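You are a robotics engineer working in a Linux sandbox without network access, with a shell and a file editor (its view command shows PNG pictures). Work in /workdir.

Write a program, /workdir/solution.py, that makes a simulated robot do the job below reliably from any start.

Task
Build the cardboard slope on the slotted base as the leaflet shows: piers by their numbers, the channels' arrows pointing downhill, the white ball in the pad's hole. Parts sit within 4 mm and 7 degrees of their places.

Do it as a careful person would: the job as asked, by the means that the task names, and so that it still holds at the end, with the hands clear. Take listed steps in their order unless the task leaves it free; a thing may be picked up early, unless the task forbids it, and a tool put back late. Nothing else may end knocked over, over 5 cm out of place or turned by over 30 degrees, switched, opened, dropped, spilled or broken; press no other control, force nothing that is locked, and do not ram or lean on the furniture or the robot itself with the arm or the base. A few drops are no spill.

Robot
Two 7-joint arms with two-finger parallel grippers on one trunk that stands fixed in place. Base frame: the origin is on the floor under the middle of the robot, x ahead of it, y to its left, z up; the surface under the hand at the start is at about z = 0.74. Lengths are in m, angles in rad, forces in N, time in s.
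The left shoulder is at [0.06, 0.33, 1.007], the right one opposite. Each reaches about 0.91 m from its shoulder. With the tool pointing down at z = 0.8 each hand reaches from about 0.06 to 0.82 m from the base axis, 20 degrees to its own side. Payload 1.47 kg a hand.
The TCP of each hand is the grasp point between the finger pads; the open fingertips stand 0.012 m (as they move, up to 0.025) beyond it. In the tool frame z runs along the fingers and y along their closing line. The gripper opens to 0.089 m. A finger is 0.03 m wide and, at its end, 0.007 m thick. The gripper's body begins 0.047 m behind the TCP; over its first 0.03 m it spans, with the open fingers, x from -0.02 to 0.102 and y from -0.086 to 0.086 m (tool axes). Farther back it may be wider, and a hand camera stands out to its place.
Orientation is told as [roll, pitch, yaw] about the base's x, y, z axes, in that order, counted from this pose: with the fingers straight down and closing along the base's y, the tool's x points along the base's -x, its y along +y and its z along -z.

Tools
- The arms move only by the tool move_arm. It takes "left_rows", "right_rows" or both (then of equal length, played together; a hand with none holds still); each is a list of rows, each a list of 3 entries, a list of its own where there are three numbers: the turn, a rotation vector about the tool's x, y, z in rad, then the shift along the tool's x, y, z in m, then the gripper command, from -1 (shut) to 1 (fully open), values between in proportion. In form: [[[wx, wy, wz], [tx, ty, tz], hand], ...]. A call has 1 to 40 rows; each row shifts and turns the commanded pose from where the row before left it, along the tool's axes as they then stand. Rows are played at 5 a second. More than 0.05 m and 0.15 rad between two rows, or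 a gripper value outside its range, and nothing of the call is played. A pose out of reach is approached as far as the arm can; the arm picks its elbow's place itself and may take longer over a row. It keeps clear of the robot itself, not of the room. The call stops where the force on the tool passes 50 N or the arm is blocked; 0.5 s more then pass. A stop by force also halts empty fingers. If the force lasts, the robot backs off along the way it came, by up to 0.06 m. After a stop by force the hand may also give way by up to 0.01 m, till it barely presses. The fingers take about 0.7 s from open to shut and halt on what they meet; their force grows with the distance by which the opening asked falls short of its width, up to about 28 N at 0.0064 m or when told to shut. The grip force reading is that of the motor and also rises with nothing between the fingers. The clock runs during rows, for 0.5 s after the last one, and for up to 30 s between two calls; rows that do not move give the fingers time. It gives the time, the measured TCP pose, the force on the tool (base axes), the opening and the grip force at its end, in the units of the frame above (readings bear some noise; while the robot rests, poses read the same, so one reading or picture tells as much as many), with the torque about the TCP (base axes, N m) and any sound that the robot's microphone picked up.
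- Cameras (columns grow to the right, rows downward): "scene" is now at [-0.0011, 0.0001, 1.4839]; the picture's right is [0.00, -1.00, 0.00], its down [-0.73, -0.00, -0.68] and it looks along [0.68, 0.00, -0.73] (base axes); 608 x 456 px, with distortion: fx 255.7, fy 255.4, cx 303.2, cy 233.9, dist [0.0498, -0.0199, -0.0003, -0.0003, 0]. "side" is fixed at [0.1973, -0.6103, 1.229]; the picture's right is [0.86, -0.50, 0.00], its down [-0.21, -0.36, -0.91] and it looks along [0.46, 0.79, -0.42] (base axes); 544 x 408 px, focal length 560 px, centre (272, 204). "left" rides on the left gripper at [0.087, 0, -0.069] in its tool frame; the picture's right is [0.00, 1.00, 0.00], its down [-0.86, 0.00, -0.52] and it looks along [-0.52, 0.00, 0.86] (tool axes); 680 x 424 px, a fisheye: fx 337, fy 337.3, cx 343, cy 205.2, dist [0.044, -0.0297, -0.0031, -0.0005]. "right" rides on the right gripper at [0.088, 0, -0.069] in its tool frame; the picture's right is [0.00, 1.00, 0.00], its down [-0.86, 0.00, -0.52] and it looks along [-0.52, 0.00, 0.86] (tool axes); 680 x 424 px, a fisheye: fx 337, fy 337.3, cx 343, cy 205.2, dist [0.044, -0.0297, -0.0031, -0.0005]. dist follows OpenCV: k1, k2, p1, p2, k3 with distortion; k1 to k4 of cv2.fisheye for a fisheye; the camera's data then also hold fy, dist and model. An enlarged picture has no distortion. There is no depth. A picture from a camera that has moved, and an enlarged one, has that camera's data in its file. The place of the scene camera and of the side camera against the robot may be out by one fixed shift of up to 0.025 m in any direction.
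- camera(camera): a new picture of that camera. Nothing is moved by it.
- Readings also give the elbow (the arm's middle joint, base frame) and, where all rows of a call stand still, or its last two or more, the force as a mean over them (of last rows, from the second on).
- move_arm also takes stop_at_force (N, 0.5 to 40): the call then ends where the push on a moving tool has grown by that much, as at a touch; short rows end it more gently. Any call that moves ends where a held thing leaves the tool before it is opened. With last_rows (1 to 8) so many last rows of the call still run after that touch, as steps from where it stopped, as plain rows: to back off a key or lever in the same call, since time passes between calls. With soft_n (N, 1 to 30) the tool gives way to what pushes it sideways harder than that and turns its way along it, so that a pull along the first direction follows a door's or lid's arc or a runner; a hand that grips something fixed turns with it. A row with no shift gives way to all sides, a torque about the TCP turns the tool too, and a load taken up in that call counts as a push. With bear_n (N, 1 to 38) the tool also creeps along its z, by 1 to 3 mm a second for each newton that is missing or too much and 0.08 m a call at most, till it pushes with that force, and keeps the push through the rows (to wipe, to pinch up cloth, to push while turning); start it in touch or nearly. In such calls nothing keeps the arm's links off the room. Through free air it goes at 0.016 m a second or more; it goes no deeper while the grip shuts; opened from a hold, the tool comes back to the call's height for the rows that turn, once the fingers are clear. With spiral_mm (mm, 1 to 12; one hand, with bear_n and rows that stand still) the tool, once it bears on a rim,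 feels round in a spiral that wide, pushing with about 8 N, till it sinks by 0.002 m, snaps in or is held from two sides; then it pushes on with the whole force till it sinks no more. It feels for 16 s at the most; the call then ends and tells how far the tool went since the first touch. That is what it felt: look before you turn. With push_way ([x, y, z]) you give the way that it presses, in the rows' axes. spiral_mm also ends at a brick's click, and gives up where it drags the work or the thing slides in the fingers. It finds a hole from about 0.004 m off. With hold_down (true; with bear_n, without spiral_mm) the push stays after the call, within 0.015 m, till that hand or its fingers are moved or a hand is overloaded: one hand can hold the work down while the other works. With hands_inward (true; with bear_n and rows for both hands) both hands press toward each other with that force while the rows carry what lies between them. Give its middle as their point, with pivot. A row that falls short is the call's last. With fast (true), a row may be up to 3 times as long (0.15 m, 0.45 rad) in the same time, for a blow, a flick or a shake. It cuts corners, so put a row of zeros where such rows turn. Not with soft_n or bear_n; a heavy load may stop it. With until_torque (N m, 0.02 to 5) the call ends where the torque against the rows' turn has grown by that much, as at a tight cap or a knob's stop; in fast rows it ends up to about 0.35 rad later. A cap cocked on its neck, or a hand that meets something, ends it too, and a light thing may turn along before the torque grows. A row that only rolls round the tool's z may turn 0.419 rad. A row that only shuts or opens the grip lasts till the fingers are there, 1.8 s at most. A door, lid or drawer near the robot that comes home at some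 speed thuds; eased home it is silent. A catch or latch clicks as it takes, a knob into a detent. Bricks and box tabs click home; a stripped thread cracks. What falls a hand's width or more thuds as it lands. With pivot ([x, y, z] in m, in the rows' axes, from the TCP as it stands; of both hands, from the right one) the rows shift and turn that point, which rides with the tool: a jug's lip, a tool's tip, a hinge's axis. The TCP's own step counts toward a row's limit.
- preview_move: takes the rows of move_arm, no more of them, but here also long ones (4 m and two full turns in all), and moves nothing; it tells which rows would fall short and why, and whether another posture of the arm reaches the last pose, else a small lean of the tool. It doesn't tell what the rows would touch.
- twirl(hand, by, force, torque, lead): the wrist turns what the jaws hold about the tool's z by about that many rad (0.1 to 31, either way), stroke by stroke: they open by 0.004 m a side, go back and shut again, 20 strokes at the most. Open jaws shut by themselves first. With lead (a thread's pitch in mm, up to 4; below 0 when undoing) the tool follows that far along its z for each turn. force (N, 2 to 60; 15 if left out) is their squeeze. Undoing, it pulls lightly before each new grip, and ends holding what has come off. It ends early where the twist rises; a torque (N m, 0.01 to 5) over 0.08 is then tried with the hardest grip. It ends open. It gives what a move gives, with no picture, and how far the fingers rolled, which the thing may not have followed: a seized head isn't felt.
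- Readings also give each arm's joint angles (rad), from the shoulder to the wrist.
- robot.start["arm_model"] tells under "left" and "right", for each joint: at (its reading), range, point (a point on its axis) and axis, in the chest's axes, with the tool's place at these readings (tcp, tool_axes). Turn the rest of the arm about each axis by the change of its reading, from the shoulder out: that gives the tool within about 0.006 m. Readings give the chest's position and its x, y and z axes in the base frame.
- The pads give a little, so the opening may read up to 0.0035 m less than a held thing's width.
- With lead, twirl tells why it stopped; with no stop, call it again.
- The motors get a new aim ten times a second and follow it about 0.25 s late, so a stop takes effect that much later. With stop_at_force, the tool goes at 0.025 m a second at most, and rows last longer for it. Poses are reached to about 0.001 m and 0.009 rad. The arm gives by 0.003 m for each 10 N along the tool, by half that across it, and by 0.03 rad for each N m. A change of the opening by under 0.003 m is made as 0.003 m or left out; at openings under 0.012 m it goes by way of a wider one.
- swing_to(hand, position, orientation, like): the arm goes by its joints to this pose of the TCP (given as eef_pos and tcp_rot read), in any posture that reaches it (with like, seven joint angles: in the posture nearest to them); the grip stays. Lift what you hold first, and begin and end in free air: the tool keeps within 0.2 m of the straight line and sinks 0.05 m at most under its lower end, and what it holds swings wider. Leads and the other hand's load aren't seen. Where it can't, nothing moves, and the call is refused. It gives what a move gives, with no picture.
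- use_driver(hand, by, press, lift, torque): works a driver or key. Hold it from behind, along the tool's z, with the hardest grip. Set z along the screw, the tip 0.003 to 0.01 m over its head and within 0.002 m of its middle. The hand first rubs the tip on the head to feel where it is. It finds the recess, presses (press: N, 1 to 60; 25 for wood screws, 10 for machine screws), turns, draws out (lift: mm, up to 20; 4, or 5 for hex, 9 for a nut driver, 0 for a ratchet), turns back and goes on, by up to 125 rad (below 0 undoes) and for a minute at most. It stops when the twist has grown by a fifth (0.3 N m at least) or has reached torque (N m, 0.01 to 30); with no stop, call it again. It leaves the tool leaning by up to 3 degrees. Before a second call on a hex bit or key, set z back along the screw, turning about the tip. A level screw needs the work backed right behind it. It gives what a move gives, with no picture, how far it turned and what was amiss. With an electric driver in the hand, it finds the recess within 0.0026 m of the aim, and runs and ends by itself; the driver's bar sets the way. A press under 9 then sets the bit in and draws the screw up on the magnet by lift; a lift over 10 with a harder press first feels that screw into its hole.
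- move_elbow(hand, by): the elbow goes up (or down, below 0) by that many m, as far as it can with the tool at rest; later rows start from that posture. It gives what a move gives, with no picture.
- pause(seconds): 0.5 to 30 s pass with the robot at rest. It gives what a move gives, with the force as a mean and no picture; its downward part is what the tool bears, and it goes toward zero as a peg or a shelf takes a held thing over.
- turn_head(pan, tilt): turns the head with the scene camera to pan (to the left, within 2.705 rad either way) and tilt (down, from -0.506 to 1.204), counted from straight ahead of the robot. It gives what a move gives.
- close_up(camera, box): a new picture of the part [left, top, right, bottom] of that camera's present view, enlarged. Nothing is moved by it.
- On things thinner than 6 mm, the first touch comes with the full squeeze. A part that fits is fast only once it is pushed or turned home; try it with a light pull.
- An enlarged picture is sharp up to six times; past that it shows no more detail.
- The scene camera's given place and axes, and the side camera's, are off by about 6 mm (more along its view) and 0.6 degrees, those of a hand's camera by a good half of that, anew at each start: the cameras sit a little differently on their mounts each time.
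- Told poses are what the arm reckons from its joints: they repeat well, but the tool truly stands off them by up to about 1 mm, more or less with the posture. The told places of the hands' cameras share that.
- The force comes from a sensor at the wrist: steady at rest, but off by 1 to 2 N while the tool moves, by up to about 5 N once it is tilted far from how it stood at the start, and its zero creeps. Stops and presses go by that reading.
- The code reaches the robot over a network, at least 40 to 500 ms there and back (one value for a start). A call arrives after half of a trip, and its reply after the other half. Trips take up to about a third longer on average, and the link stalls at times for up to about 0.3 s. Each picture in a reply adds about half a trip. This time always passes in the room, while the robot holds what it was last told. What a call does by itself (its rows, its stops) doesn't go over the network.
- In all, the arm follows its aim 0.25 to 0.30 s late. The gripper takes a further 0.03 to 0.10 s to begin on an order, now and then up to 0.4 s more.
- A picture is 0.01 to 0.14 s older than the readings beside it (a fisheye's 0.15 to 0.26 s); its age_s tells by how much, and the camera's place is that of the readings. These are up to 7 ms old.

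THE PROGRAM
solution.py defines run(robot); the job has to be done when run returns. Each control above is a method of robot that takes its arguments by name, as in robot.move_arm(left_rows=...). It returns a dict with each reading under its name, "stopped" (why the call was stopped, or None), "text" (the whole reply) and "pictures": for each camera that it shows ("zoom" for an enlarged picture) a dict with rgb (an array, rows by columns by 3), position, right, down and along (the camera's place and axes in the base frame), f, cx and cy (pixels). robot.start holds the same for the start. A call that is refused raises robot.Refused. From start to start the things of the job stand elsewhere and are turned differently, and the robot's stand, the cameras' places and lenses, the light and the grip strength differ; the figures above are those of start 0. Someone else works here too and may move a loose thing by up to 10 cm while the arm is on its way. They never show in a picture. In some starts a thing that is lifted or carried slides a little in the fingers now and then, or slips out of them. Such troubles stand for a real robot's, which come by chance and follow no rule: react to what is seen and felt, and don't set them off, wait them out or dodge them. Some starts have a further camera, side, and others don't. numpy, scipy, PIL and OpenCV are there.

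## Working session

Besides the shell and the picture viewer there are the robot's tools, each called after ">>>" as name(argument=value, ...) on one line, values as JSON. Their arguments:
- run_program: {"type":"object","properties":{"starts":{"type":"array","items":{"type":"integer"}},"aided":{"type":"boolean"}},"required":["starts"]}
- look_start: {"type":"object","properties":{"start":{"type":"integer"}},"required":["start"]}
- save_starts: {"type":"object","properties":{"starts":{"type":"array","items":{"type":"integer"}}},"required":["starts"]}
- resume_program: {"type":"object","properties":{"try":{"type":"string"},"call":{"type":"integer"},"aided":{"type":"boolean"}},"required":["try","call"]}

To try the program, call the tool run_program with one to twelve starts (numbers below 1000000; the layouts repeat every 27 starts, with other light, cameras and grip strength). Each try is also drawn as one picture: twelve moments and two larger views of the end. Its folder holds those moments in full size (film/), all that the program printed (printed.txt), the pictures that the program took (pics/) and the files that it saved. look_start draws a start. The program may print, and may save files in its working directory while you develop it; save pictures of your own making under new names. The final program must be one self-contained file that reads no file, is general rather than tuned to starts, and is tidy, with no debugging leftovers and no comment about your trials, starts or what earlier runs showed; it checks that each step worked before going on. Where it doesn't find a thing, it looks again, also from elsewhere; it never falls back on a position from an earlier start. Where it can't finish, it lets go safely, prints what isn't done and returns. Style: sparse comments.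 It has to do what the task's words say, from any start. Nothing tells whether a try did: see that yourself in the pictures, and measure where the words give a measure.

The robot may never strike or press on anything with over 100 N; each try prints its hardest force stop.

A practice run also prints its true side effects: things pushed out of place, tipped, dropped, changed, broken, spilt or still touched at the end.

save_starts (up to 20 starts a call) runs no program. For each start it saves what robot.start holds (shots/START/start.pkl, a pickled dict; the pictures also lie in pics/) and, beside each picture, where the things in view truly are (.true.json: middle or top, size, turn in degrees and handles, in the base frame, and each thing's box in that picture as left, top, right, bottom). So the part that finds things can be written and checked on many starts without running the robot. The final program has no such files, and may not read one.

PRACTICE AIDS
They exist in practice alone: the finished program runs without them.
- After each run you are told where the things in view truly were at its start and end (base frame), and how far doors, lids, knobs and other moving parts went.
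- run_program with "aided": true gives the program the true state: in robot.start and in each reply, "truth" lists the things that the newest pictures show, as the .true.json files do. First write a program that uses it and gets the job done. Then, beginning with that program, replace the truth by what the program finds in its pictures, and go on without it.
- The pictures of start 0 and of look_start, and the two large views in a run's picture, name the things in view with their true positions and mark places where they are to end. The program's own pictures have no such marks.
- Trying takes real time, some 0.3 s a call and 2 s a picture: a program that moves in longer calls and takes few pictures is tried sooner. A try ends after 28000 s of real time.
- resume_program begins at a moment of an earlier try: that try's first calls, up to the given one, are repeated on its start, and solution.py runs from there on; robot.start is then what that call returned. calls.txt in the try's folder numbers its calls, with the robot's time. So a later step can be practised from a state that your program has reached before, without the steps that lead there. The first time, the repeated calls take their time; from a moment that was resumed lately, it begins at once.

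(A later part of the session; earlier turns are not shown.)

```bash
cd /workdir; cat src/a_geom.py src/b_shapes.py
```

```text
"""Builds the cardboard slope in the leaflet's order: piers, pad, backstop, channels, ball."""
import collections
import contextlib
import functools
import itertools

import cv2
import numpy as np
from scipy.spatial.transform import Rotation

MM = 0.001
DEG = np.pi / 180
TABLE = 0.74
UP = np.array([0.0, 0.0, 1.0])
POINTING_DOWN = np.diag([-1.0, 1.0, -1.0])
HANDS = ("left", "right")


def rot(vector):
    return Rotation.from_rotvec(vector).as_matrix()


def rotvec(matrix):
    return Rotation.from_matrix(matrix).as_rotvec()


def pose(place=(0, 0, 0), axes=None):
    out = np.eye(4)
    out[:3, 3] = place
    if axes is not None:
        out[:3, :3] = axes
    return out


def flat(x, y, yaw=0.0, z=TABLE):
    return pose((x, y, z), rot(UP * yaw))


def inverse(frame):
    return pose(-frame[:3, :3].T @ frame[:3, 3], frame[:3, :3].T)


def carry(frame, points):
    return np.asarray(points) @ frame[:3, :3].T + frame[:3, 3]


def nudged(frame, step):
    return frame @ pose(step[:3], rot(step[3:]))


def shifted(frame, by):
    return pose(by) @ frame


def difference(a, b):
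    """The step, in a's axes, that leads from a to b."""
    between = inverse(a) @ b
    return np.r_[between[:3, 3], rotvec(between[:3, :3])]


def unit(vectors):
    return vectors / (np.linalg.norm(vectors, axis=-1, keepdims=True) + 1e-12)


def yaw_of(frame):
    return np.arctan2(frame[1, 0], frame[0, 0])


def play(shift, turn):
    """Bounds for a step, from mm and degrees."""
    return np.r_[np.broadcast_to(shift, 3) * MM, np.broadcast_to(turn, 3) * DEG]


def signed(*values):
    return [sign * value for value in values for sign in (1, -1)[:1 + bool(value)]]


def box(x, y, z):
    """A box from three ranges in mm; a single number stands for a range about zero."""
    return np.array([(-r, r) if np.isscalar(r) else sorted(r) for r in (x, y, z)], float).T * MM


def box_distance(points, boxes):
    beyond = np.maximum(boxes[:, 0] - points[..., None, :], points[..., None, :] - boxes[:, 1])
    return (np.linalg.norm(np.maximum(beyond, 0), axis=-1) + np.minimum(beyond.max(-1), 0)).min(-1)


def lowest(frame, boxes):
    return frame[2, 3] + (boxes * frame[2, :3]).min(1).sum(1).min()


def first_hit(origin, points, boxes):
    """Where the rays from origin through the points enter the boxes: 1 is at the point."""
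    ways = (points - origin)[:, None, :] + 1e-12
    low, high = (boxes[:, 0] - origin) / ways, (boxes[:, 1] - origin) / ways
    enter, leave = np.minimum(low, high).max(-1), np.maximum(low, high).min(-1)
    return np.where((enter < leave) & (enter > 0), enter, np.inf).min(-1)


def surface_points(boxes, spacing):
    points = []
    for low, high in boxes:
        ticks = [np.linspace(a, b, int(np.ceil((b - a) / spacing)) + 1) for a, b in zip(low, high)]
        grid = np.stack(np.meshgrid(*ticks), -1).reshape(-1, 3)
        points.append(grid[(np.isclose(grid, low) | np.isclose(grid, high)).any(1)])
    points = np.concatenate(points)
    return points[box_distance(points, boxes) > -0.5 * MM]


LIGHT, RED, YELLOW, BEVEL, EITHER = range(5)


def stroke(a, b, darker, facing=UP, tone=LIGHT, spacing=3.0):
    """Samples of an edge from a to b (mm), as rows of place, tangent, darker side, tone, face normal."""
    a, b = np.array(a, float), np.array(b, float)
    count = max(1, round(np.linalg.norm(b - a) / spacing) - 1)
    along = (np.arange(count) + 1.0) / (count + 1)
    return [np.r_[(a + t * (b - a)) * MM, unit(b - a), darker, tone, facing] for t in along]


def polygon(corners, z, spacing=3.0):
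    """The edges of a level figure that is dark inside if its corners run clockwise."""
    corners = np.c_[np.reshape(corners, (-1, 2)), np.full(np.size(corners) // 2, z)]
    return [row for a, b in zip(corners, np.roll(corners, -1, 0))
            for row in stroke(a, b, np.cross(unit(b - a), UP), spacing=spacing)]


def ring(inner, outer, z):
    angles = np.arange(24) * 15 * DEG
    circle = np.c_[np.cos(angles), np.sin(angles)] / np.cos(7.5 * DEG)
    return polygon(circle * inner, z) + polygon(circle[::-1] * outer, z)


class Shape:
    """A part as boxes, with the edges that a camera can find on it."""

    def __init__(self, boxes, tone=None, marks=(), radius=None, folds=1):
        self.boxes = np.array(boxes)
        self.turns = np.array([pose(axes=rot(UP * 2 * np.pi * k / folds)) for k in range(folds)])
        self.tone, self.radius = tone, radius
        self.marks = np.array(marks).reshape(-1, 13)
        self.rim = self._rim() if tone is not None else np.zeros((0, 12))
        self.low, self.high = self.boxes[:, 0].min(0), self.boxes[:, 1].max(0)
        self.middle = (self.low + self.high) / 2
        self.corners = np.array([list(itertools.product(*b.T)) for b in self.boxes])
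        self.points = surface_points(self.boxes, 8 * MM if len(self.boxes) > 20 else 4 * MM)
        self.enough = 20 if radius else max(25, len(self.edges(UP)) * 3 // 10)

    def _rim(self):
        rows, eye = [], np.eye(3)
        for corners, axis in itertools.product(self.boxes, range(3)):
            i, j = (axis + 1) % 3, (axis + 2) % 3
            length = corners[1, axis] - corners[0, axis]
            count = max(2, int(length / (2.5 * MM)))
            for a, b, k in itertools.product((0, 1), (0, 1), range(count)):
                point = np.zeros(3)
                point[[i, j]] = corners[a, i], corners[b, j]
                point[axis] = corners[0, axis] + length * (k + 1) / (count + 1)
                rows.append(np.r_[point, eye[axis], eye[i] * (2 * a - 1), eye[j] * (2 * b - 1)])
        rows = np.array(rows)
        for a, b in ((1, 1), (1, -1), (-1, 1)):
            beside = rows[:, :3] + 0.1 * MM * (a * rows[:, 6:9] + b * rows[:, 9:12])
            rows = rows[box_distance(beside, self.boxes) > 0]
        return rows

    def edges(self, eye):
        """Edge samples seen from eye (own axes): place, tangent, the side where the tone falls, tone."""
        if self.radius:
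            sight = unit(eye)
            first = unit(np.cross(sight, (0.3, 0.5, 0.8)))
            angles = np.arange(48)[:, None] * 7.5 * DEG
            out = np.cos(angles) * first + np.sin(angles) * np.cross(sight, first)
            sine = self.radius / np.linalg.norm(eye)
            points = self.radius * (out * np.sqrt(1 - sine ** 2) + sight * sine)
            return np.c_[points, np.cross(sight, out), out, np.full(48, EITHER)][out[:, 2] > -0.06]
        marks = self.marks[(unit(eye - self.marks[:, :3]) * self.marks[:, 10:]).sum(1) > 0.2, :10]
        sight = eye - self.rim[:, :3]
        rim = self.rim[((sight * self.rim[:, 6:9]).sum(1) > 0) != ((sight * self.rim[:, 9:12]).sum(1) > 0)]
        outline = np.c_[rim[:, :6], rim[:, 6:9] + rim[:, 9:12], np.full(len(rim), self.tone or 0)]
        outside = outline[:, :3] + 1.5 * MM * across(outline, eye)
        rows = np.r_[marks, outline[np.isinf(first_hit(eye, outside, self.boxes))]]
        return rows[first_hit(eye, rows[:, :3], self.boxes) > 0.997]


def across(rows, eye):
    """For each edge sample, the way to its darker side, square to the line of sight."""
    ways = unit(np.cross(rows[:, 3:6], rows[:, :3] - eye))
    return ways * np.sign((ways * rows[:, 6:9]).sum(1))[:, None]


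# Measures of the kit in mm. The base's x runs downhill, a channel's along its arrows.
DECK, SLOT_FLOOR, NOTCH, BALL_RADIUS = 18.0, 6.0, 10.0, 9.5
SLOTS = {"pier 1": -170.0, "pier 2": -60.0, "pier 3": -10.0, "pier 4": 100.0, "backstop": 185.3}
HEIGHTS = {"pier 1": 104.0, "pier 2": 88.0, "pier 3": 61.0, "pier 4": 45.0, "backstop": 60.0}
HOLDER_SLOTS = [pose((x * MM, 0, SLOT_FLOOR * MM)) for x in (-80, -40, 0, 40, 80)]
PIERS_UNDER = {"upper channel": ("pier 1", "pier 2"), "lower channel": ("pier 3", "pier 4")}
PAD_AT = 148.0
DIGITS = (
    (-162.3, -23.4, -162.3, -21, -158.2, -21, -158.2, -9.5, -162.2, -11.7, -162.3, -9.3, -158.2, -6.6,
     -154.9, -6.6, -154.9, -20.9, -151.1, -21, -151.1, -23.4),
    (-52.3, -23.4, -52.3, -21.2, -51.5, -19.4, -45.6, -13.7, -44.3, -11.5, -44.7, -9.6, -46.3, -8.8, -48.2, -9.3,
     -49.3, -11.2, -52, -11.1, -51.6, -8.7, -48.8, -6.6, -45.5, -6.4, -43.2, -7, -41.1, -9.8, -41.4, -13,
     -48.6, -20.7, -40.9, -20.7, -40.9, -23.3),
    (2.5, -23.5, -0.8, -22, -2.3, -19, 0.7, -18.6, 2.9, -21, 5.8, -20.4, 6.4, -17.6, 4.8, -16.2, 2, -16, 2, -13.8,
     5.1, -13, 5.9, -10.4, 3.8, -8.7, 0.9, -11, -1.9, -10.8, 0, -7, 5.1, -6.3, 9, -8.8, 8.8, -12.7, 5.9, -14.8,
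     9.1, -16.5, 9.6, -19.5, 7.6, -22.8),
    (87.7, -23.4, 87.6, -19.9, 80, -19.9, 80, -17.5, 87, -6.6, 90.7, -6.6, 90.7, -17.4, 93.1, -17.5, 93.1, -19.8,
     90.7, -19.9, 90.7, -23.4))
ARROW = np.array([(-25, -1.2), (-25, 1.2), (18, 1.2), (10, 6), (11, 8), (25.5, 1), (25.5, -1), (11, -8), (10, -6),
                  (18, -1.2)])
BARBS = np.array([(x + 11.5 + t * 6, side * (6.5 - t * 3), 9) for x in (-38, 38) for side in (-1, 1)
                  for t in (0, 0.5, 1)]) * MM


def base_shape():
    boxes = [box(200, 36, (0, DECK)), box(226, 13, (0, 8))]
    marks = polygon((-200, -36.1, 200, -36.1, 200, 36.1, -200, 36.1), DECK, 6.0)
    for side in (-1, 1):
        boxes += [box((PAD_AT + 26 * side, PAD_AT + 29.2 * side), 29.2, (DECK, DECK + 5)),
                  box((PAD_AT - 26, PAD_AT + 26), (26 * side, 29.2 * side), (DECK, DECK + 5))]
        for x in SLOTS.values():
            marks += stroke((x + 3.8 * side, -27, DECK), (x + 3.8 * side, 27, DECK), (-side, 0, 0), tone=BEVEL)
            marks += stroke((x - 3, 26.75 * side, DECK), (x + 3, 26.75 * side, DECK), (0, -side, 0), spacing=2.0)
    return Shape(boxes, marks=marks + [row for digit in DIGITS for row in polygon(digit, DECK, 2.0)])


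def card_shape(height, notch):
    ears = [box(3, (side * 17, side * 26), (height - notch, height)) for side in (-1, 1) if notch]
    return Shape([box(3, 26, (0, height - notch))] + ears, RED, folds=2)


def leaflet_shape():
    """A tent of two boards, as a stack of steps; its front foot lies along x and it rises toward y."""
    facing = unit(np.array([0, -265, 96.5]))
    steps = [box(210, (96.5 * z / 265, 193 - 96.5 * z / 265), (z - 12, z)) for z in range(10, 265, 10)]
    marks = stroke((-210, 0, 0.5), (210, 0, 0.5), (0, -1, 0), facing, spacing=8.0)
    for side in (-1, 1):
        marks += stroke((210 * side, 0, 0), (210 * side, 29, 80), (side, 0, 0), facing, spacing=8.0)
    return Shape(steps, marks=marks)


BASE, LEAFLET = base_shape(), leaflet_shape()
HOLDER = Shape([box(100, 36, (0, DECK))], YELLOW, folds=2)
CARDS = {name: card_shape(height, NOTCH * (name != "backstop")) for name, height in HEIGHTS.items()}
CHANNEL = Shape([box(85, 15, (6, 9)), box(85, (12, 15), (9, 19)), box(85, (-15, -12), (9, 19)),
                 box((60.5, 69.5), 13, (0, 6)), box((-69.5, -60.5), 13, (0, 6))],
                RED, polygon(ARROW - (38, 0), 9) + polygon(ARROW + (38, 0), 9))
PAD = Shape([box(25, 25, (0, 16))], RED, ring(10.8, 12.5, 16) + ring(18.9, 20.5, 16), folds=4)
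BALL = Shape([box(7.5, 7.5, 7.5)], radius=BALL_RADIUS * MM)


def fingertip(opening):
    """How far the fingertips stand beyond the TCP."""
    return np.interp(opening, [0, 0.015, 0.03, 0.05, 0.07, 0.089], [24.6, 25.1, 24.7, 22.6, 18.7, 12.3]) * MM


def gripper_boxes(opening):
    tip, half = fingertip(opening) / MM, opening / 2 / MM
    knuckle = np.interp(opening, [0, 0.022, 0.045, 0.089], [52, 60, 69, 86])
    boxes = []
    for side in (-1, 1):
        boxes += [box(13, (side * half, side * (half + 7)), (tip - 42, tip)),
                  box(16, (side * half, side * (half + 7)), (tip - 42, tip - 3)),
                  box(10, (side * half, side * (half + 14)), (tip - 42, tip - 9)),
                  box(15, (side * max(half - 8, 0), side * (half + 17)), (-47, tip - 42)),
                  box(8, (side * half, side * (half + 32)), (-47, tip - 52)),
                  box(8, (side * half, side * knuckle), (-85, tip - 60))]
    return np.array(boxes + [box((-22, 33), 54, (-110, -46)), box((-55, -22), 16, (-120, -72)),
                             box(46, 46, (-260, -110)), box((72, 105), 14, (-90, -56))])


class Thing:
    """A shape at a pose, on its own or riding on a carrier. If it isn't known, the pose is where it was last."""

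    def __init__(self, name, shape, own, carrier=None):
        self.name, self.shape, self.own, self.carrier = name, shape, own, carrier
        self.fit, self.known = 0.0, False

    @property
    def frame(self):
        return self.own if self.carrier is None else self.carrier.frame @ self.own

    @frame.setter
    def frame(self, frame):
        self.own = frame if self.carrier is None else inverse(self.carrier.frame) @ frame

    @property
    def middle(self):
        return carry(self.frame, self.shape.middle)

    def at(self, own, carrier=None):
        return Thing(self.name, self.shape, own, carrier)

    def put(self, spot, known=True):
        self.own, self.carrier, self.known = spot.own, spot.carrier, known

    def offset(self, spot):
        """The step from the spot's middle to the thing's, by the nearest of the poses that look the same."""
        middle = pose(self.shape.middle)
        steps = [difference(spot.frame @ middle, self.frame @ turn @ middle) for turn in self.shape.turns]
        return min(steps, key=lambda step: np.linalg.norm(step[3:])) * np.repeat((1, self.shape is not BALL), 3)

    def is_at(self, spot, shift=3, turn=4):
        return bool(np.all(np.abs(self.offset(spot)) < play(shift, turn)))

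    def distance(self, points):
        return box_distance(carry(inverse(self.frame), points), self.shape.boxes)

    def hits(self, eye, points):
        back = inverse(self.frame)
        return first_hit(carry(back, eye), carry(back, points), self.shape.boxes)
```

```bash
cd /workdir; cat src/c_vision.py src/c_wfind.py
```

```text
ON_TABLE = play((10, 10, 0), (0, 0, 10))
MOUNT_PLAY = play((4, 4, 6), 0.5)
POSE_PLAY = play(0.6, 0.1)
FINE = (3, 2, 1.5, 1.0)
COARSE = (6, 4, 2.5, 1.5, 1.0)


class Lens:
    """What is learnt about one camera: how it truly sits on its mount, and its colour cast."""

    def __init__(self):
        self.frame = np.eye(4)
        self.gains = None


class View:
    """A picture with its camera, as maps of lightness, redness and yellowness."""

    def __init__(self, picture, lens, screens=()):
        self.lens, self.screens = lens, screens
        axes = np.array([picture[key] for key in ("right", "down", "along")], float).T
        self.told = pose(picture["position"], Rotation.from_matrix(axes).as_matrix())
        self.frame = np.eye(4)
        self.focal = np.array([picture["f"], picture.get("fy", picture["f"])])
        self.centre = np.array([picture["cx"], picture["cy"]]) - 0.5
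        self.model, self.dist = picture.get("model"), picture.get("dist")
        rgb = cv2.GaussianBlur(np.asarray(picture["rgb"], np.float32), (0, 0), 0.7)
        self.size = np.array(rgb.shape[1::-1])
        if lens.gains is None:
            lit = rgb[(rgb.min(2) > 30) & (rgb.max(2) < 240)]
            lens.gains = 1 / np.median(lit / lit.mean(1, keepdims=True), 0)
        r, g, b = cv2.split((rgb * lens.gains).astype(np.float32))
        floor = 0.12 * np.percentile(g, 70)
        light = np.log((r + g + b) / 3 + floor)
        self.tones = [light, (r - g) / (r + g + floor), (g - b) / (g + b + floor), light, light]
        self.rgb = picture["rgb"]  #DBG

    @property
    def camera(self):
        return self.told @ self.lens.frame @ self.frame

    @property
    def eye(self):
        return self.camera[:3, 3]

    def pixels(self, local):
        x, y, z = local[..., 0], local[..., 1], local[..., 2]
        if self.model == "fisheye":
            radius = np.hypot(x, y) + 1e-12
            angle = np.minimum(np.arctan2(radius, z), 1.4)
            scale = angle * np.polyval(np.r_[self.dist[::-1], 1], angle ** 2) / radius
        else:
            scale = 1 / np.maximum(z, 1e-3)
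            if self.model:
                square = np.minimum((x * x + y * y) * scale ** 2, 3)
                scale = scale * (1 + square * (self.dist[0] + square * self.dist[1]))
        return np.stack([x * scale, y * scale], -1) * self.focal + self.centre

    def project(self, points):
        return self.pixels(carry(inverse(self.camera), points))

    def holds(self, pixels, margin=2):
        inside = ((pixels > margin) & (pixels < self.size - 1 - margin)).all(-1)
        if self.model == "fisheye":
            inside &= np.linalg.norm((pixels - self.centre) / self.focal, axis=-1) < 1.0
        return inside

    def read(self, tone, pixels):
        where = pixels.reshape(len(pixels), -1, 2).astype(np.float32)
        values = cv2.remap(self.tones[tone], where, None, cv2.INTER_LINEAR, borderMode=cv2.BORDER_REPLICATE)
        return values.reshape(pixels.shape[:-1])

    def sample(self, image, points):
        """A map of the picture's size, read at a grid of points; 0 outside it."""
        return cv2.remap(image, self.project(points).astype(np.float32), None, cv2.INTER_LINEAR)

    def shows(self, points, things=()):
        """Which points lie in the picture, hidden neither by the grippers nor by the things."""
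        shown = self.holds(self.project(points), 4)
        for frame, boxes in self.screens:
            shown &= first_hit(carry(inverse(frame), self.eye), carry(inverse(frame), points), boxes) > 1
        for thing in things:
            shown &= thing.hits(self.eye, points) > 0.985
        return shown

    def mask(self, things):
        """The pixels that the things cover."""
        mask = np.zeros(self.size[::-1], np.uint8)
        for thing in things:
            for corners in thing.shape.corners:
                steps = [np.linspace(corners[k], corners[k + 4], 2 + int(np.ptp(corners[:, 0]) / 0.05)) for k in range(4)]
                pixels = np.clip(self.project(carry(thing.frame, np.stack(steps, 1))), -3000, 3000)
                for piece in np.concatenate([pixels[:-1], pixels[1:]], 1):
                    cv2.fillConvexPoly(mask, cv2.convexHull(np.round(piece * 4).astype(np.int32)), 1, shift=2)
        return mask


def visible_edges(view, thing, scene):
    """The thing's edge samples that should show in the view, in its own axes."""
    eye = carry(inverse(thing.frame), view.eye)
    rows = thing.shape.edges(eye)
    rows = rows[view.holds(view.project(carry(thing.frame, rows[:, :3])), 4)]
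    outside, inside = (carry(thing.frame, rows[:, :3] + by * MM * across(rows, eye)) for by in (1.5, -1.5))
    others = [other for other in scene if other.name != thing.name]
    keep = view.shows(outside, others) & view.shows(inside, others)
    for other in others:
        if other.shape.tone == RED:
            keep &= ~np.isin(rows[:, 9], (RED, YELLOW)) | np.isinf(other.hits(view.eye, outside))
    return rows[keep]


# By tone: the least step that makes an edge, and how unsure its place is, in pixels and in metres.
STEP_NEEDED = np.array([0.07, 0.035, 0.04, 0.07, 0.045])
EDGE_BLUR = np.array([0.45, 0.7, 0.7, 0.45, 0.45])
EDGE_DOUBT = np.array([0.2, 0.25, 0.55, 0.9, 0.2]) * MM


class Match:
    """Edge samples of one thing in one view, and where the picture shows them."""

    def __init__(self, view, thing, rows, span):
        self.view, self.thing, self.points = view, thing, rows[:, :3]
        world, turn = carry(thing.frame, self.points), thing.frame[:3, :3].T
        pixels = view.project(world)
        tangent = unit(view.project(world + 1e-4 * rows[:, 3:6] @ turn) - pixels)
        normal = tangent[:, ::-1] * (1, -1)
        falling = view.project(world + 1e-4 * rows[:, 6:9] @ turn) - pixels
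        self.normal = normal * np.sign((normal * falling).sum(1))[:, None]
        scale = view.focal[0] / np.linalg.norm(world - view.eye, axis=1)
        tones = rows[:, 9].astype(int)
        self.noise = np.maximum(EDGE_BLUR[tones], EDGE_DOUBT[tones] * scale)
        step = np.maximum(0.5, span * scale / 10)
        offsets, aside = np.arange(-13, 14), np.linspace(-1, 1, 5)
        reach = np.maximum(1.0, 0.9 * MM * scale)
        grid = (pixels[:, None, None] + (step[:, None] * self.normal)[:, None, None] * offsets[:, None, None]
                + (reach[:, None] * tangent)[:, None, None] * aside[:, None])
        profile = np.zeros(grid.shape[:2])
        for tone in set(tones):
            profile[tones == tone] = view.read(tone, grid[tones == tone]).mean(2)
        grey = np.isin(tones, (LIGHT, BEVEL))
        profile[grey] = np.exp(profile[grey] - profile[grey].mean(1, keepdims=True))
        drop = (profile[:, :-4] + profile[:, 1:-3] - profile[:, 3:-1] - profile[:, 4:]) / 2
        drop[tones == EITHER] = np.abs(drop[tones == EITHER])
        inner = drop[:, 1:-1]
        peaks = (inner >= drop[:, :-2]) & (inner >= drop[:, 2:]) & (inner > STEP_NEEDED[tones, None])
        spread = (offsets[3:-3] * (step / np.maximum(span * scale, 1.5))[:, None]) ** 2
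        best = (np.where(peaks, np.sqrt(np.abs(inner)), 0) * np.exp(-spread)).argmax(1)
        index = np.arange(len(best))
        before, peak, after = (drop[index, best + k] for k in range(3))
        fine = np.clip((before - after) / (2 * np.minimum(before - 2 * peak + after, -1e-6)), -0.5, 0.5)
        self.found = peaks[index, best]
        self.seen = pixels + ((best - 10 + fine) * step)[:, None] * self.normal
        self.slack = np.maximum(self.noise * 2, span * scale * 0.35)

    def errors(self):
        return ((self.view.project(carry(self.thing.frame, self.points)) - self.seen) * self.normal).sum(1)

    def agreeing(self):
        return self.found & (np.abs(self.errors()) < 3 * self.noise)

    def slopes(self, mover):
        """How the errors change with a step of the mover in its own axes; None if it has no part in them."""
        if mover is self.view or mover is self.view.lens:
            frame, sign = self.view.camera, -1
        elif mover is self.thing or mover is self.thing.carrier:
            frame, sign = mover.frame, 1
        else:
            return None
        world = carry(self.thing.frame, self.points)
        moved = self.view.project(world + 1e-5 * frame[:3, :3].T[:, None]) - self.view.project(world)
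        pull = (moved * self.normal).sum(2).T / 1e-5
        return sign * np.c_[pull, np.cross(carry(inverse(frame), world), pull)]


def fit(views, things, free, others=(), spans=COARSE):
    """Moves the free things, views and lenses, each within its play, till the things' edges lie on the pictures'.

    Each thing's fit becomes the share of its visible edges that the pictures confirm. Where too few are visible,
    a known thing has the benefit of the doubt."""
    origins = [getattr(mover, "own", np.eye(4)) for mover in free]
    scale = np.concatenate(list(free.values()))
    names = {thing.name for thing in things}
    scene = list(things) + [other for other in others if other.name not in names]
    matches = []
    for span in spans:
        pairs = [(view, thing, visible_edges(view, thing, scene)) for view in views for thing in things]
        matches = [Match(*pair, span * MM) for pair in pairs if len(pair[2]) > 3]
        slopes = [np.hstack([np.zeros((len(match.points), 6)) if part is None else part
                             for part in map(match.slopes, free)]) * scale for match in matches]
        for _ in range(3):
            moved = np.concatenate([difference(origin, getattr(mover, "own", mover.frame))
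                                    for origin, mover in zip(origins, free)])
            normal, side = np.eye(len(scale)), -moved / np.where(scale > 0, scale, np.inf)
            for match, rows in zip(matches, slopes):
                errors = match.errors()
                weights = 0.25 * match.found / (match.noise * (1 + (errors / match.slack) ** 2)) ** 2
                normal += rows.T @ (rows * weights[:, None])
                side -= rows.T @ (weights * errors)
            for mover, step in zip(free, (np.linalg.solve(normal, side) * scale).reshape(-1, 6)):
                mover.frame = nudged(mover.frame, step)
    for thing in things:
        verdicts = [verdict for match in matches if match.thing is thing for verdict in match.agreeing()]
        thing.fit = np.mean(verdicts + [thing.known] * max(thing.shape.enough - len(verdicts), 0))
    return matches


CELL = 2 * MM
BENCH = np.array([(0.36, -0.60), (0.96, 0.50)])


def about(point, radius):
    return np.array([point[:2] - radius, point[:2] + radius])


def table_grid(area, z):
    x, y = np.meshgrid(*(np.arange(low, high, CELL) for low, high in area.T), indexing="ij")
    return np.stack([x, y, np.full_like(x, TABLE + z)], -1)


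def falls(view, tone, area, z):
    """For eight directions, maps of the level at height z that tell where the tone falls that way."""
    pixels = view.project(table_grid(area, z))
    level = view.read(tone, pixels)
    slope = np.stack([cv2.Sobel(level, cv2.CV_32F, 0, 1), cv2.Sobel(level, cv2.CV_32F, 1, 0)], -1) / 4
    size = np.linalg.norm(slope, axis=-1, keepdims=True)
    slope *= view.holds(pixels, 4)[..., None] * size / (size ** 2 + (1.5 * STEP_NEEDED[tone]) ** 2)
    ways = np.float32([(np.cos(angle), np.sin(angle)) for angle in np.arange(8) * 45 * DEG])
    return np.array([cv2.dilate(np.maximum(-slope @ way, 0) ** 2, np.ones((2, 2))) for way in ways])


def propose(view, shape, yaws, area, count):
    """The likeliest poses of the shape, upright on the table, with its origin in the area."""
    above = np.array([0.01, -0.02, 2.0])
    rows = shape.edges(above)
    rows = rows[::max(1, len(rows) // 90)]
    places, ways = rows[:, :3], across(rows, above)
    border = int(np.linalg.norm(places[:, :2], axis=1).max() / CELL) + 2
    wider = area + np.array([[-border], [border]]) * CELL
    maps, layers = {}, []
    for z, tone in zip(np.round(places[:, 2] / (3 * MM)) * 3 * MM, rows[:, 9].astype(int)):
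        if (tone, z) not in maps:
            maps[tone, z] = falls(view, tone, wider, z)
            if tone in (RED, YELLOW):
                maps[tone, z] = np.maximum(maps[tone, z], falls(view, tone, wider, min(z, 3 * MM)))
        layers.append(maps[tone, z])
    grid = table_grid(area - CELL / 2, 0)
    size = np.minimum(np.array(layers[0].shape[1:]) - 2 * border, grid.shape[:2])
    best, best_yaw = np.zeros(size, np.float32), np.zeros(size)
    for yaw in yaws:
        cells = np.round(places @ rot(UP * yaw).T / CELL).astype(int) + border
        sides = np.round((np.arctan2(ways[:, 1], ways[:, 0]) + yaw) / (45 * DEG)).astype(int) % 8
        score = np.zeros(size, np.float32)
        for layer, side, (i, j, _) in zip(layers, sides, cells):
            score += layer[side, i:i + size[0], j:j + size[1]]
        best_yaw[score > best] = yaw
        best = np.maximum(best, score)
    frames, grid = [], grid[:size[0], :size[1]]
    for _ in range(count):
        cell = np.unravel_index(best.argmax(), best.shape)
        frames.append(flat(*grid[cell][:2], best_yaw[cell]))
        local = carry(inverse(frames[-1]), grid[..., :2] @ np.eye(2, 3) + UP * carry(frames[-1], shape.middle)[2])
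        best[box_distance(local, np.array([[shape.low, shape.high]])) < 8 * MM] = 0
    return frames


def table_play(frame):
    """The play of a thing that lies on the table with one of its axes upright."""
    upright = np.abs(frame[2, :3]) > 0.7
    return play(np.where(upright, 0.6, 10.0), np.where(upright, 10.0, 0.3))


def search(view, thing, yaws, area, others):
    """Poses of a thing that stands upright on the table, the best confirmed first."""
    found = [thing.at(frame) for frame in propose(view, thing.shape, np.arange(*yaws) * DEG, area, 3)]
    for candidate in found:
        refit([view], candidate, table_play(candidate.frame), others)
    return sorted(found, key=lambda thing: -thing.fit)


def fit_mount(views, base):
    """Fits the base, and the way that the views' camera sits on its mount."""
    base.frame = flat(*base.frame[:2, 3], yaw_of(base.frame))
    free = {base: ON_TABLE, views[0].lens: MOUNT_PLAY, **dict.fromkeys(views, POSE_PLAY)}
    for _ in range(3):
        for view in views:
            seen = propose(view, BASE, yaw_of(base.frame) + np.arange(-3, 4) * DEG, about(base.middle, 0.03), 1)[0]
            view.frame = view.frame @ inverse(view.camera) @ base.frame @ inverse(seen) @ view.camera
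            fit([view], [base], {view: play(12, 1.5)}, spans=(7, 5, 3, 2))
        fit(views, [base], free, spans=(4,) + FINE)
        if base.fit > 0.92:
            return


def refit(views, thing, slack, others, spans=COARSE):
    """Fits one thing; a channel is turned to match its arrows."""
    fit(views, [thing], {thing: slack}, others, spans)
    if thing.shape is CHANNEL and sum(arrow_contrast(view, thing, others) for view in views) < -0.04:
        thing.frame = thing.frame @ pose(axes=rot(UP * np.pi))
        fit(views, [thing], {thing: slack}, others, FINE)


def arrow_contrast(view, channel, others=()):
    """Above zero if the arrows point along the channel's x, below if they point the other way."""
    tones = []
    for points in (BARBS * (-1, 1, 1), BARBS):
        points = carry(channel.frame, points)
        shown = view.shows(points, [channel] + [other for other in others if other.name != channel.name])
        if shown.sum() < 3:
            return 0.0
        tones.append(view.read(LIGHT, view.project(points[shown])).mean())
    return tones[0] - tones[1]


def looks_white(view, ball, others):
    """Whether the ball's face is even, pale, and lighter than what lies round it."""
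    angles = np.arange(24)[:, None] * 15 * DEG
    first = unit(np.cross(view.eye - ball.middle, (1, 0, 0)))
    rim = BALL.radius * (np.cos(angles) * first + np.sin(angles) * unit(np.cross(view.eye - ball.middle, first)))
    face, around = (ball.middle + np.concatenate([rim * part for part in parts]) for parts in ((0.1, 0.3, 0.5), (1.6, 2)))
    face = face[view.shows(face, [other for other in others if other.name != ball.name])]
    around = around[view.shows(around)]
    if len(face) < 20 or len(around) < 10:
        return False
    light, red, yellow = (view.read(tone, view.project(face)) for tone in (LIGHT, RED, YELLOW))
    beside = np.median(view.read(LIGHT, view.project(around)))
    return np.ptp(light) < 0.6 and np.percentile(light, 80) > beside and np.median(red) < 0.08 and np.median(yellow) < 0.11


def search_ball(view, others, count=6):
    """White balls on the table, the best confirmed first."""
    grid = table_grid(BENCH, 12 * MM)
    pixels = view.project(grid)
    light, red, yellow = (view.read(tone, pixels) for tone in (LIGHT, RED, YELLOW))
    offsets = np.round([(8 * np.cos(angle), 8 * np.sin(angle)) for angle in np.arange(12) * 30 * DEG]).astype(int)
    around = np.sort([np.roll(cv2.blur(light, (2, 2)), offset, (0, 1)) for offset in offsets], 0)[-3]
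    pale = cv2.blur(np.maximum(red, yellow * 0.7), (3, 3)) < 0.08
    inner = cv2.erode(cv2.blur(light, (3, 3)), np.ones((2, 2)))
    score = np.where(pale & view.holds(pixels, 8), inner - around, -1)
    found, solid = [], [other for other in others if other.shape is not BALL]
    while len(found) < count and score.max() > -0.05:
        spot = grid[np.unravel_index(score.argmax(), score.shape)]
        score[np.linalg.norm(grid - spot, axis=-1) < 14 * MM] = -1
        if view.shows(spot[None], solid)[0] and all(other.distance(spot) > 8 * MM for other in solid):
            found.append(Thing("ball", BALL, flat(*spot[:2], 0, TABLE + BALL_RADIUS * MM)))
            refit([view], found[-1], play((5, 5, 0), 0), others, (4, 2.5, 1.5))
    return sorted((ball for ball in found if looks_white(view, ball, others)), key=lambda ball: -ball.fit)


def clutter_map(views, things):
    """Points of the table where every view that shows them has colour or edges that the things don't explain."""
    grid = table_grid(BENCH, 8 * MM)
    votes, looks = np.zeros((2, *grid.shape[:2]))
    for view in views:
        pixels = view.project(grid)
        light, red, yellow = (view.read(tone, pixels) for tone in (LIGHT, RED, YELLOW))
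        known = cv2.remap(view.mask(things), pixels.astype(np.float32), None, cv2.INTER_NEAREST)
        open_table = view.shows(grid.reshape(-1, 3)).reshape(known.shape) & (cv2.dilate(known, np.ones((9, 9))) == 0)
        odd = (cv2.morphologyEx(light, cv2.MORPH_GRADIENT, np.ones((3, 3))) > 0.2) | (np.hypot(red, yellow) > 0.12)
        votes += open_table & (cv2.dilate(np.uint8(odd & open_table), np.ones((3, 3))) > 0)
        looks += open_table
    taken = cv2.morphologyEx(np.uint8((votes == looks) & (looks > 0)), cv2.MORPH_OPEN, np.ones((3, 3)))
    return grid[::2, ::2][taken[::2, ::2] > 0]


def sort_cards(views, holder):
    """The slots of the cards in the holder, in the order whose outlines best cover the pictures' cardboard."""
    choices = [[Thing(name, CARDS[name], slot, holder) for name in CARDS] for slot in HOLDER_SLOTS]
    orders = list(itertools.permutations(range(len(CARDS))))
    scores = np.zeros(len(orders))
    for view in views:
        masks = np.array([[view.mask([card]) for card in row] for row in choices], bool)
        doubtful = masks.any((0, 1)) & ~masks.all(1).any(0)
        if doubtful.sum() < 100:
            continue
        card_tone = np.percentile(view.tones[RED][masks.all(1).any(0)], 70)
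        limit = card_tone * np.where(view.mask([holder])[doubtful], 0.62, 0.4)
        evidence = np.clip((view.tones[RED][doubtful] - limit) / (0.15 * card_tone), -1, 1)
        masks = masks[:, :, doubtful]
        scores += [evidence[masks[range(len(order)), order].any(0)].sum() for order in orders]
    log("order", np.sort(scores)[::-1][:4].round())  #DBG
    return [row[k] for row, k in zip(choices, orders[scores.argmax()])]


def stray_cardboard(view, others):
    """By pixel: 1 for cardboard that is none of the known things, -1 for anything else, 0 on known cardboard."""
    known = cv2.dilate(view.mask([other for other in others if other.shape.tone == RED]), np.ones((9, 9)))
    evidence = np.clip((view.tones[RED] - 0.4 * view.tones[YELLOW] - 0.06) / 0.014, -1, 1)
    return np.float32(np.where(known, np.minimum(evidence, 0), evidence))


def stray_spots(view, others, last):
    """Where on the table such cardboard shows, the nearest to the last place first."""
    grid = table_grid(BENCH, 10 * MM)
    level = cv2.blur(view.sample(stray_cardboard(view, others), grid), (7, 7))
    count, labels = cv2.connectedComponents(np.uint8(level > 0.5))
    return sorted((grid[labels == k].mean(0) for k in range(1, count)), key=lambda spot: np.linalg.norm(spot - last))


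def outline_scores(views, maps, halves, places, turns):
    """How much stray cardboard a box covers in the pictures at each of its poses, less what lies just round it."""
    scores = np.zeros(len(places))
    for size, weight in ((halves, 2), (halves + 4 * MM, -1)):
        counts = np.maximum(np.round(size / (6 * MM)).astype(int), 1)
        for axis in range(3):
            ticks = [(-1, 1) if k == axis else (np.arange(n) * 2 + 1) / n - 1 for k, n in enumerate(counts)]
            points = places[:, None] + (np.array(list(itertools.product(*ticks))) * size) @ turns.transpose(0, 2, 1)
            for view, evidence in zip(views, maps):
                facing = np.abs((turns[:, :, axis] * unit(places - view.eye)).sum(1))
                scores += weight * view.sample(evidence, points).mean(1) * facing * size.prod() / size[axis]
    sunk = np.maximum(TABLE - places[:, 2] + np.abs(turns[:, 2]) @ halves, 0)
    return scores / (halves.prod() / halves.min()) - sunk / 0.01


def rough_poses(views, maps, shape, point):
    """Poses of the shape's box near the point whose outlines match the stray cardboard, by a random search."""
    random, halves = np.random.default_rng(0), shape.high - shape.middle
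    places = random.uniform((-0.16, -0.16, 0), (0.16, 0.16, 0.12), (300, 300, 3)) + (*point[:2], TABLE)
    votes = sum(view.sample(evidence, places) for view, evidence in zip(views, maps))
    places = places[votes > len(views) / 2]
    if not len(places):
        return []
    places = places[random.integers(len(places), size=1500)]
    turns = Rotation.from_quat(random.normal(size=(len(places), 4))).as_matrix()
    scores = outline_scores(views, maps, halves, places, turns)
    for scale, count in zip(np.geomspace(1, 0.08, 60), np.geomspace(500, 60, 60).astype(int)):
        best = np.argsort(-scores)[:count]
        places, turns, scores = places[best], turns[best], scores[best]
        steps = random.normal(size=(count, 6)) * play(10, 20) * scale * (random.random((count, 6)) < 0.5)
        trial = places + np.einsum("nij,nj->ni", turns, steps[:, :3]), turns @ rot(steps[:, 3:])
        trial_scores = outline_scores(views, maps, halves, *trial)
        better = trial_scores > scores
        places[better], turns[better], scores[better] = trial[0][better], trial[1][better], trial_scores[better]
    chosen = []
    for k in np.argsort(-scores):
        if all(np.linalg.norm(places[k] - places[j]) > 0.012 or np.abs(np.diag(turns[k].T @ turns[j])).min() < 0.96
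               for j in chosen):
            chosen.append(k)
    return [pose(places[k], turns[k]) @ pose(-shape.middle) for k in chosen[:3]]


def covered(view, evidence, thing, others):
    """The evidence at the pixels of an enlarged picture where the thing shows."""
    pixels = np.argwhere(view.mask([thing])[::2, ::2])[:, ::-1] * 2
    rays = carry(view.camera, np.c_[(pixels - view.centre) / view.focal, np.ones(len(pixels))])
    depths = np.minimum(thing.hits(view.eye, rays), 1)[:, None]
    shown = view.shows(view.eye + (rays - view.eye) * depths, [other for other in others if other.shape is not LEAFLET])
    return evidence[pixels[shown, 1], pixels[shown, 0]]


def search_fallen(views, part, others, point, guesses):
    """The likeliest pose of a cardboard part that may lie anyhow near the point."""
    shape, maps = part.shape, [stray_cardboard(view, others) for view in views]
    frames = rough_poses(views, [cv2.GaussianBlur(evidence, (0, 0), 2) for evidence in maps], shape, point)
    step = 90 if abs(np.diff(shape.high - shape.low)[1]) < 12 * MM else 180
    flips = [pose(shape.middle, rot((angle * DEG, 0, 0))) @ pose(-shape.middle) for angle in range(0, 360, step)]
    if shape is PAD:
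        flips = flips[:1] + [pose(shape.middle, rot((np.pi, 0, 0))) @ pose(-shape.middle)]
    ranks = {}
    for thing in map(part.at, guesses + [frame @ flip for frame in frames for flip in flips]):
        refit(views, thing, play(6, 8), others)
        evidence = np.concatenate([covered(view, image, thing, others) for view, image in zip(views, maps)] + [[-1]])
        thing.fit *= np.clip(min(evidence[evidence != 0].mean() + 0.3, 4 * evidence.mean()), 0, 1)
        ranks[thing] = evidence.sum() * (thing.fit + 0.3) * (1 + 0.04 * thing.frame[2, 2])
        thing.rank = ranks[thing]  #DBG
    search_fallen.ranks = sorted(ranks, key=ranks.get, reverse=True)  #DBG
    return max(ranks, key=ranks.get)
```

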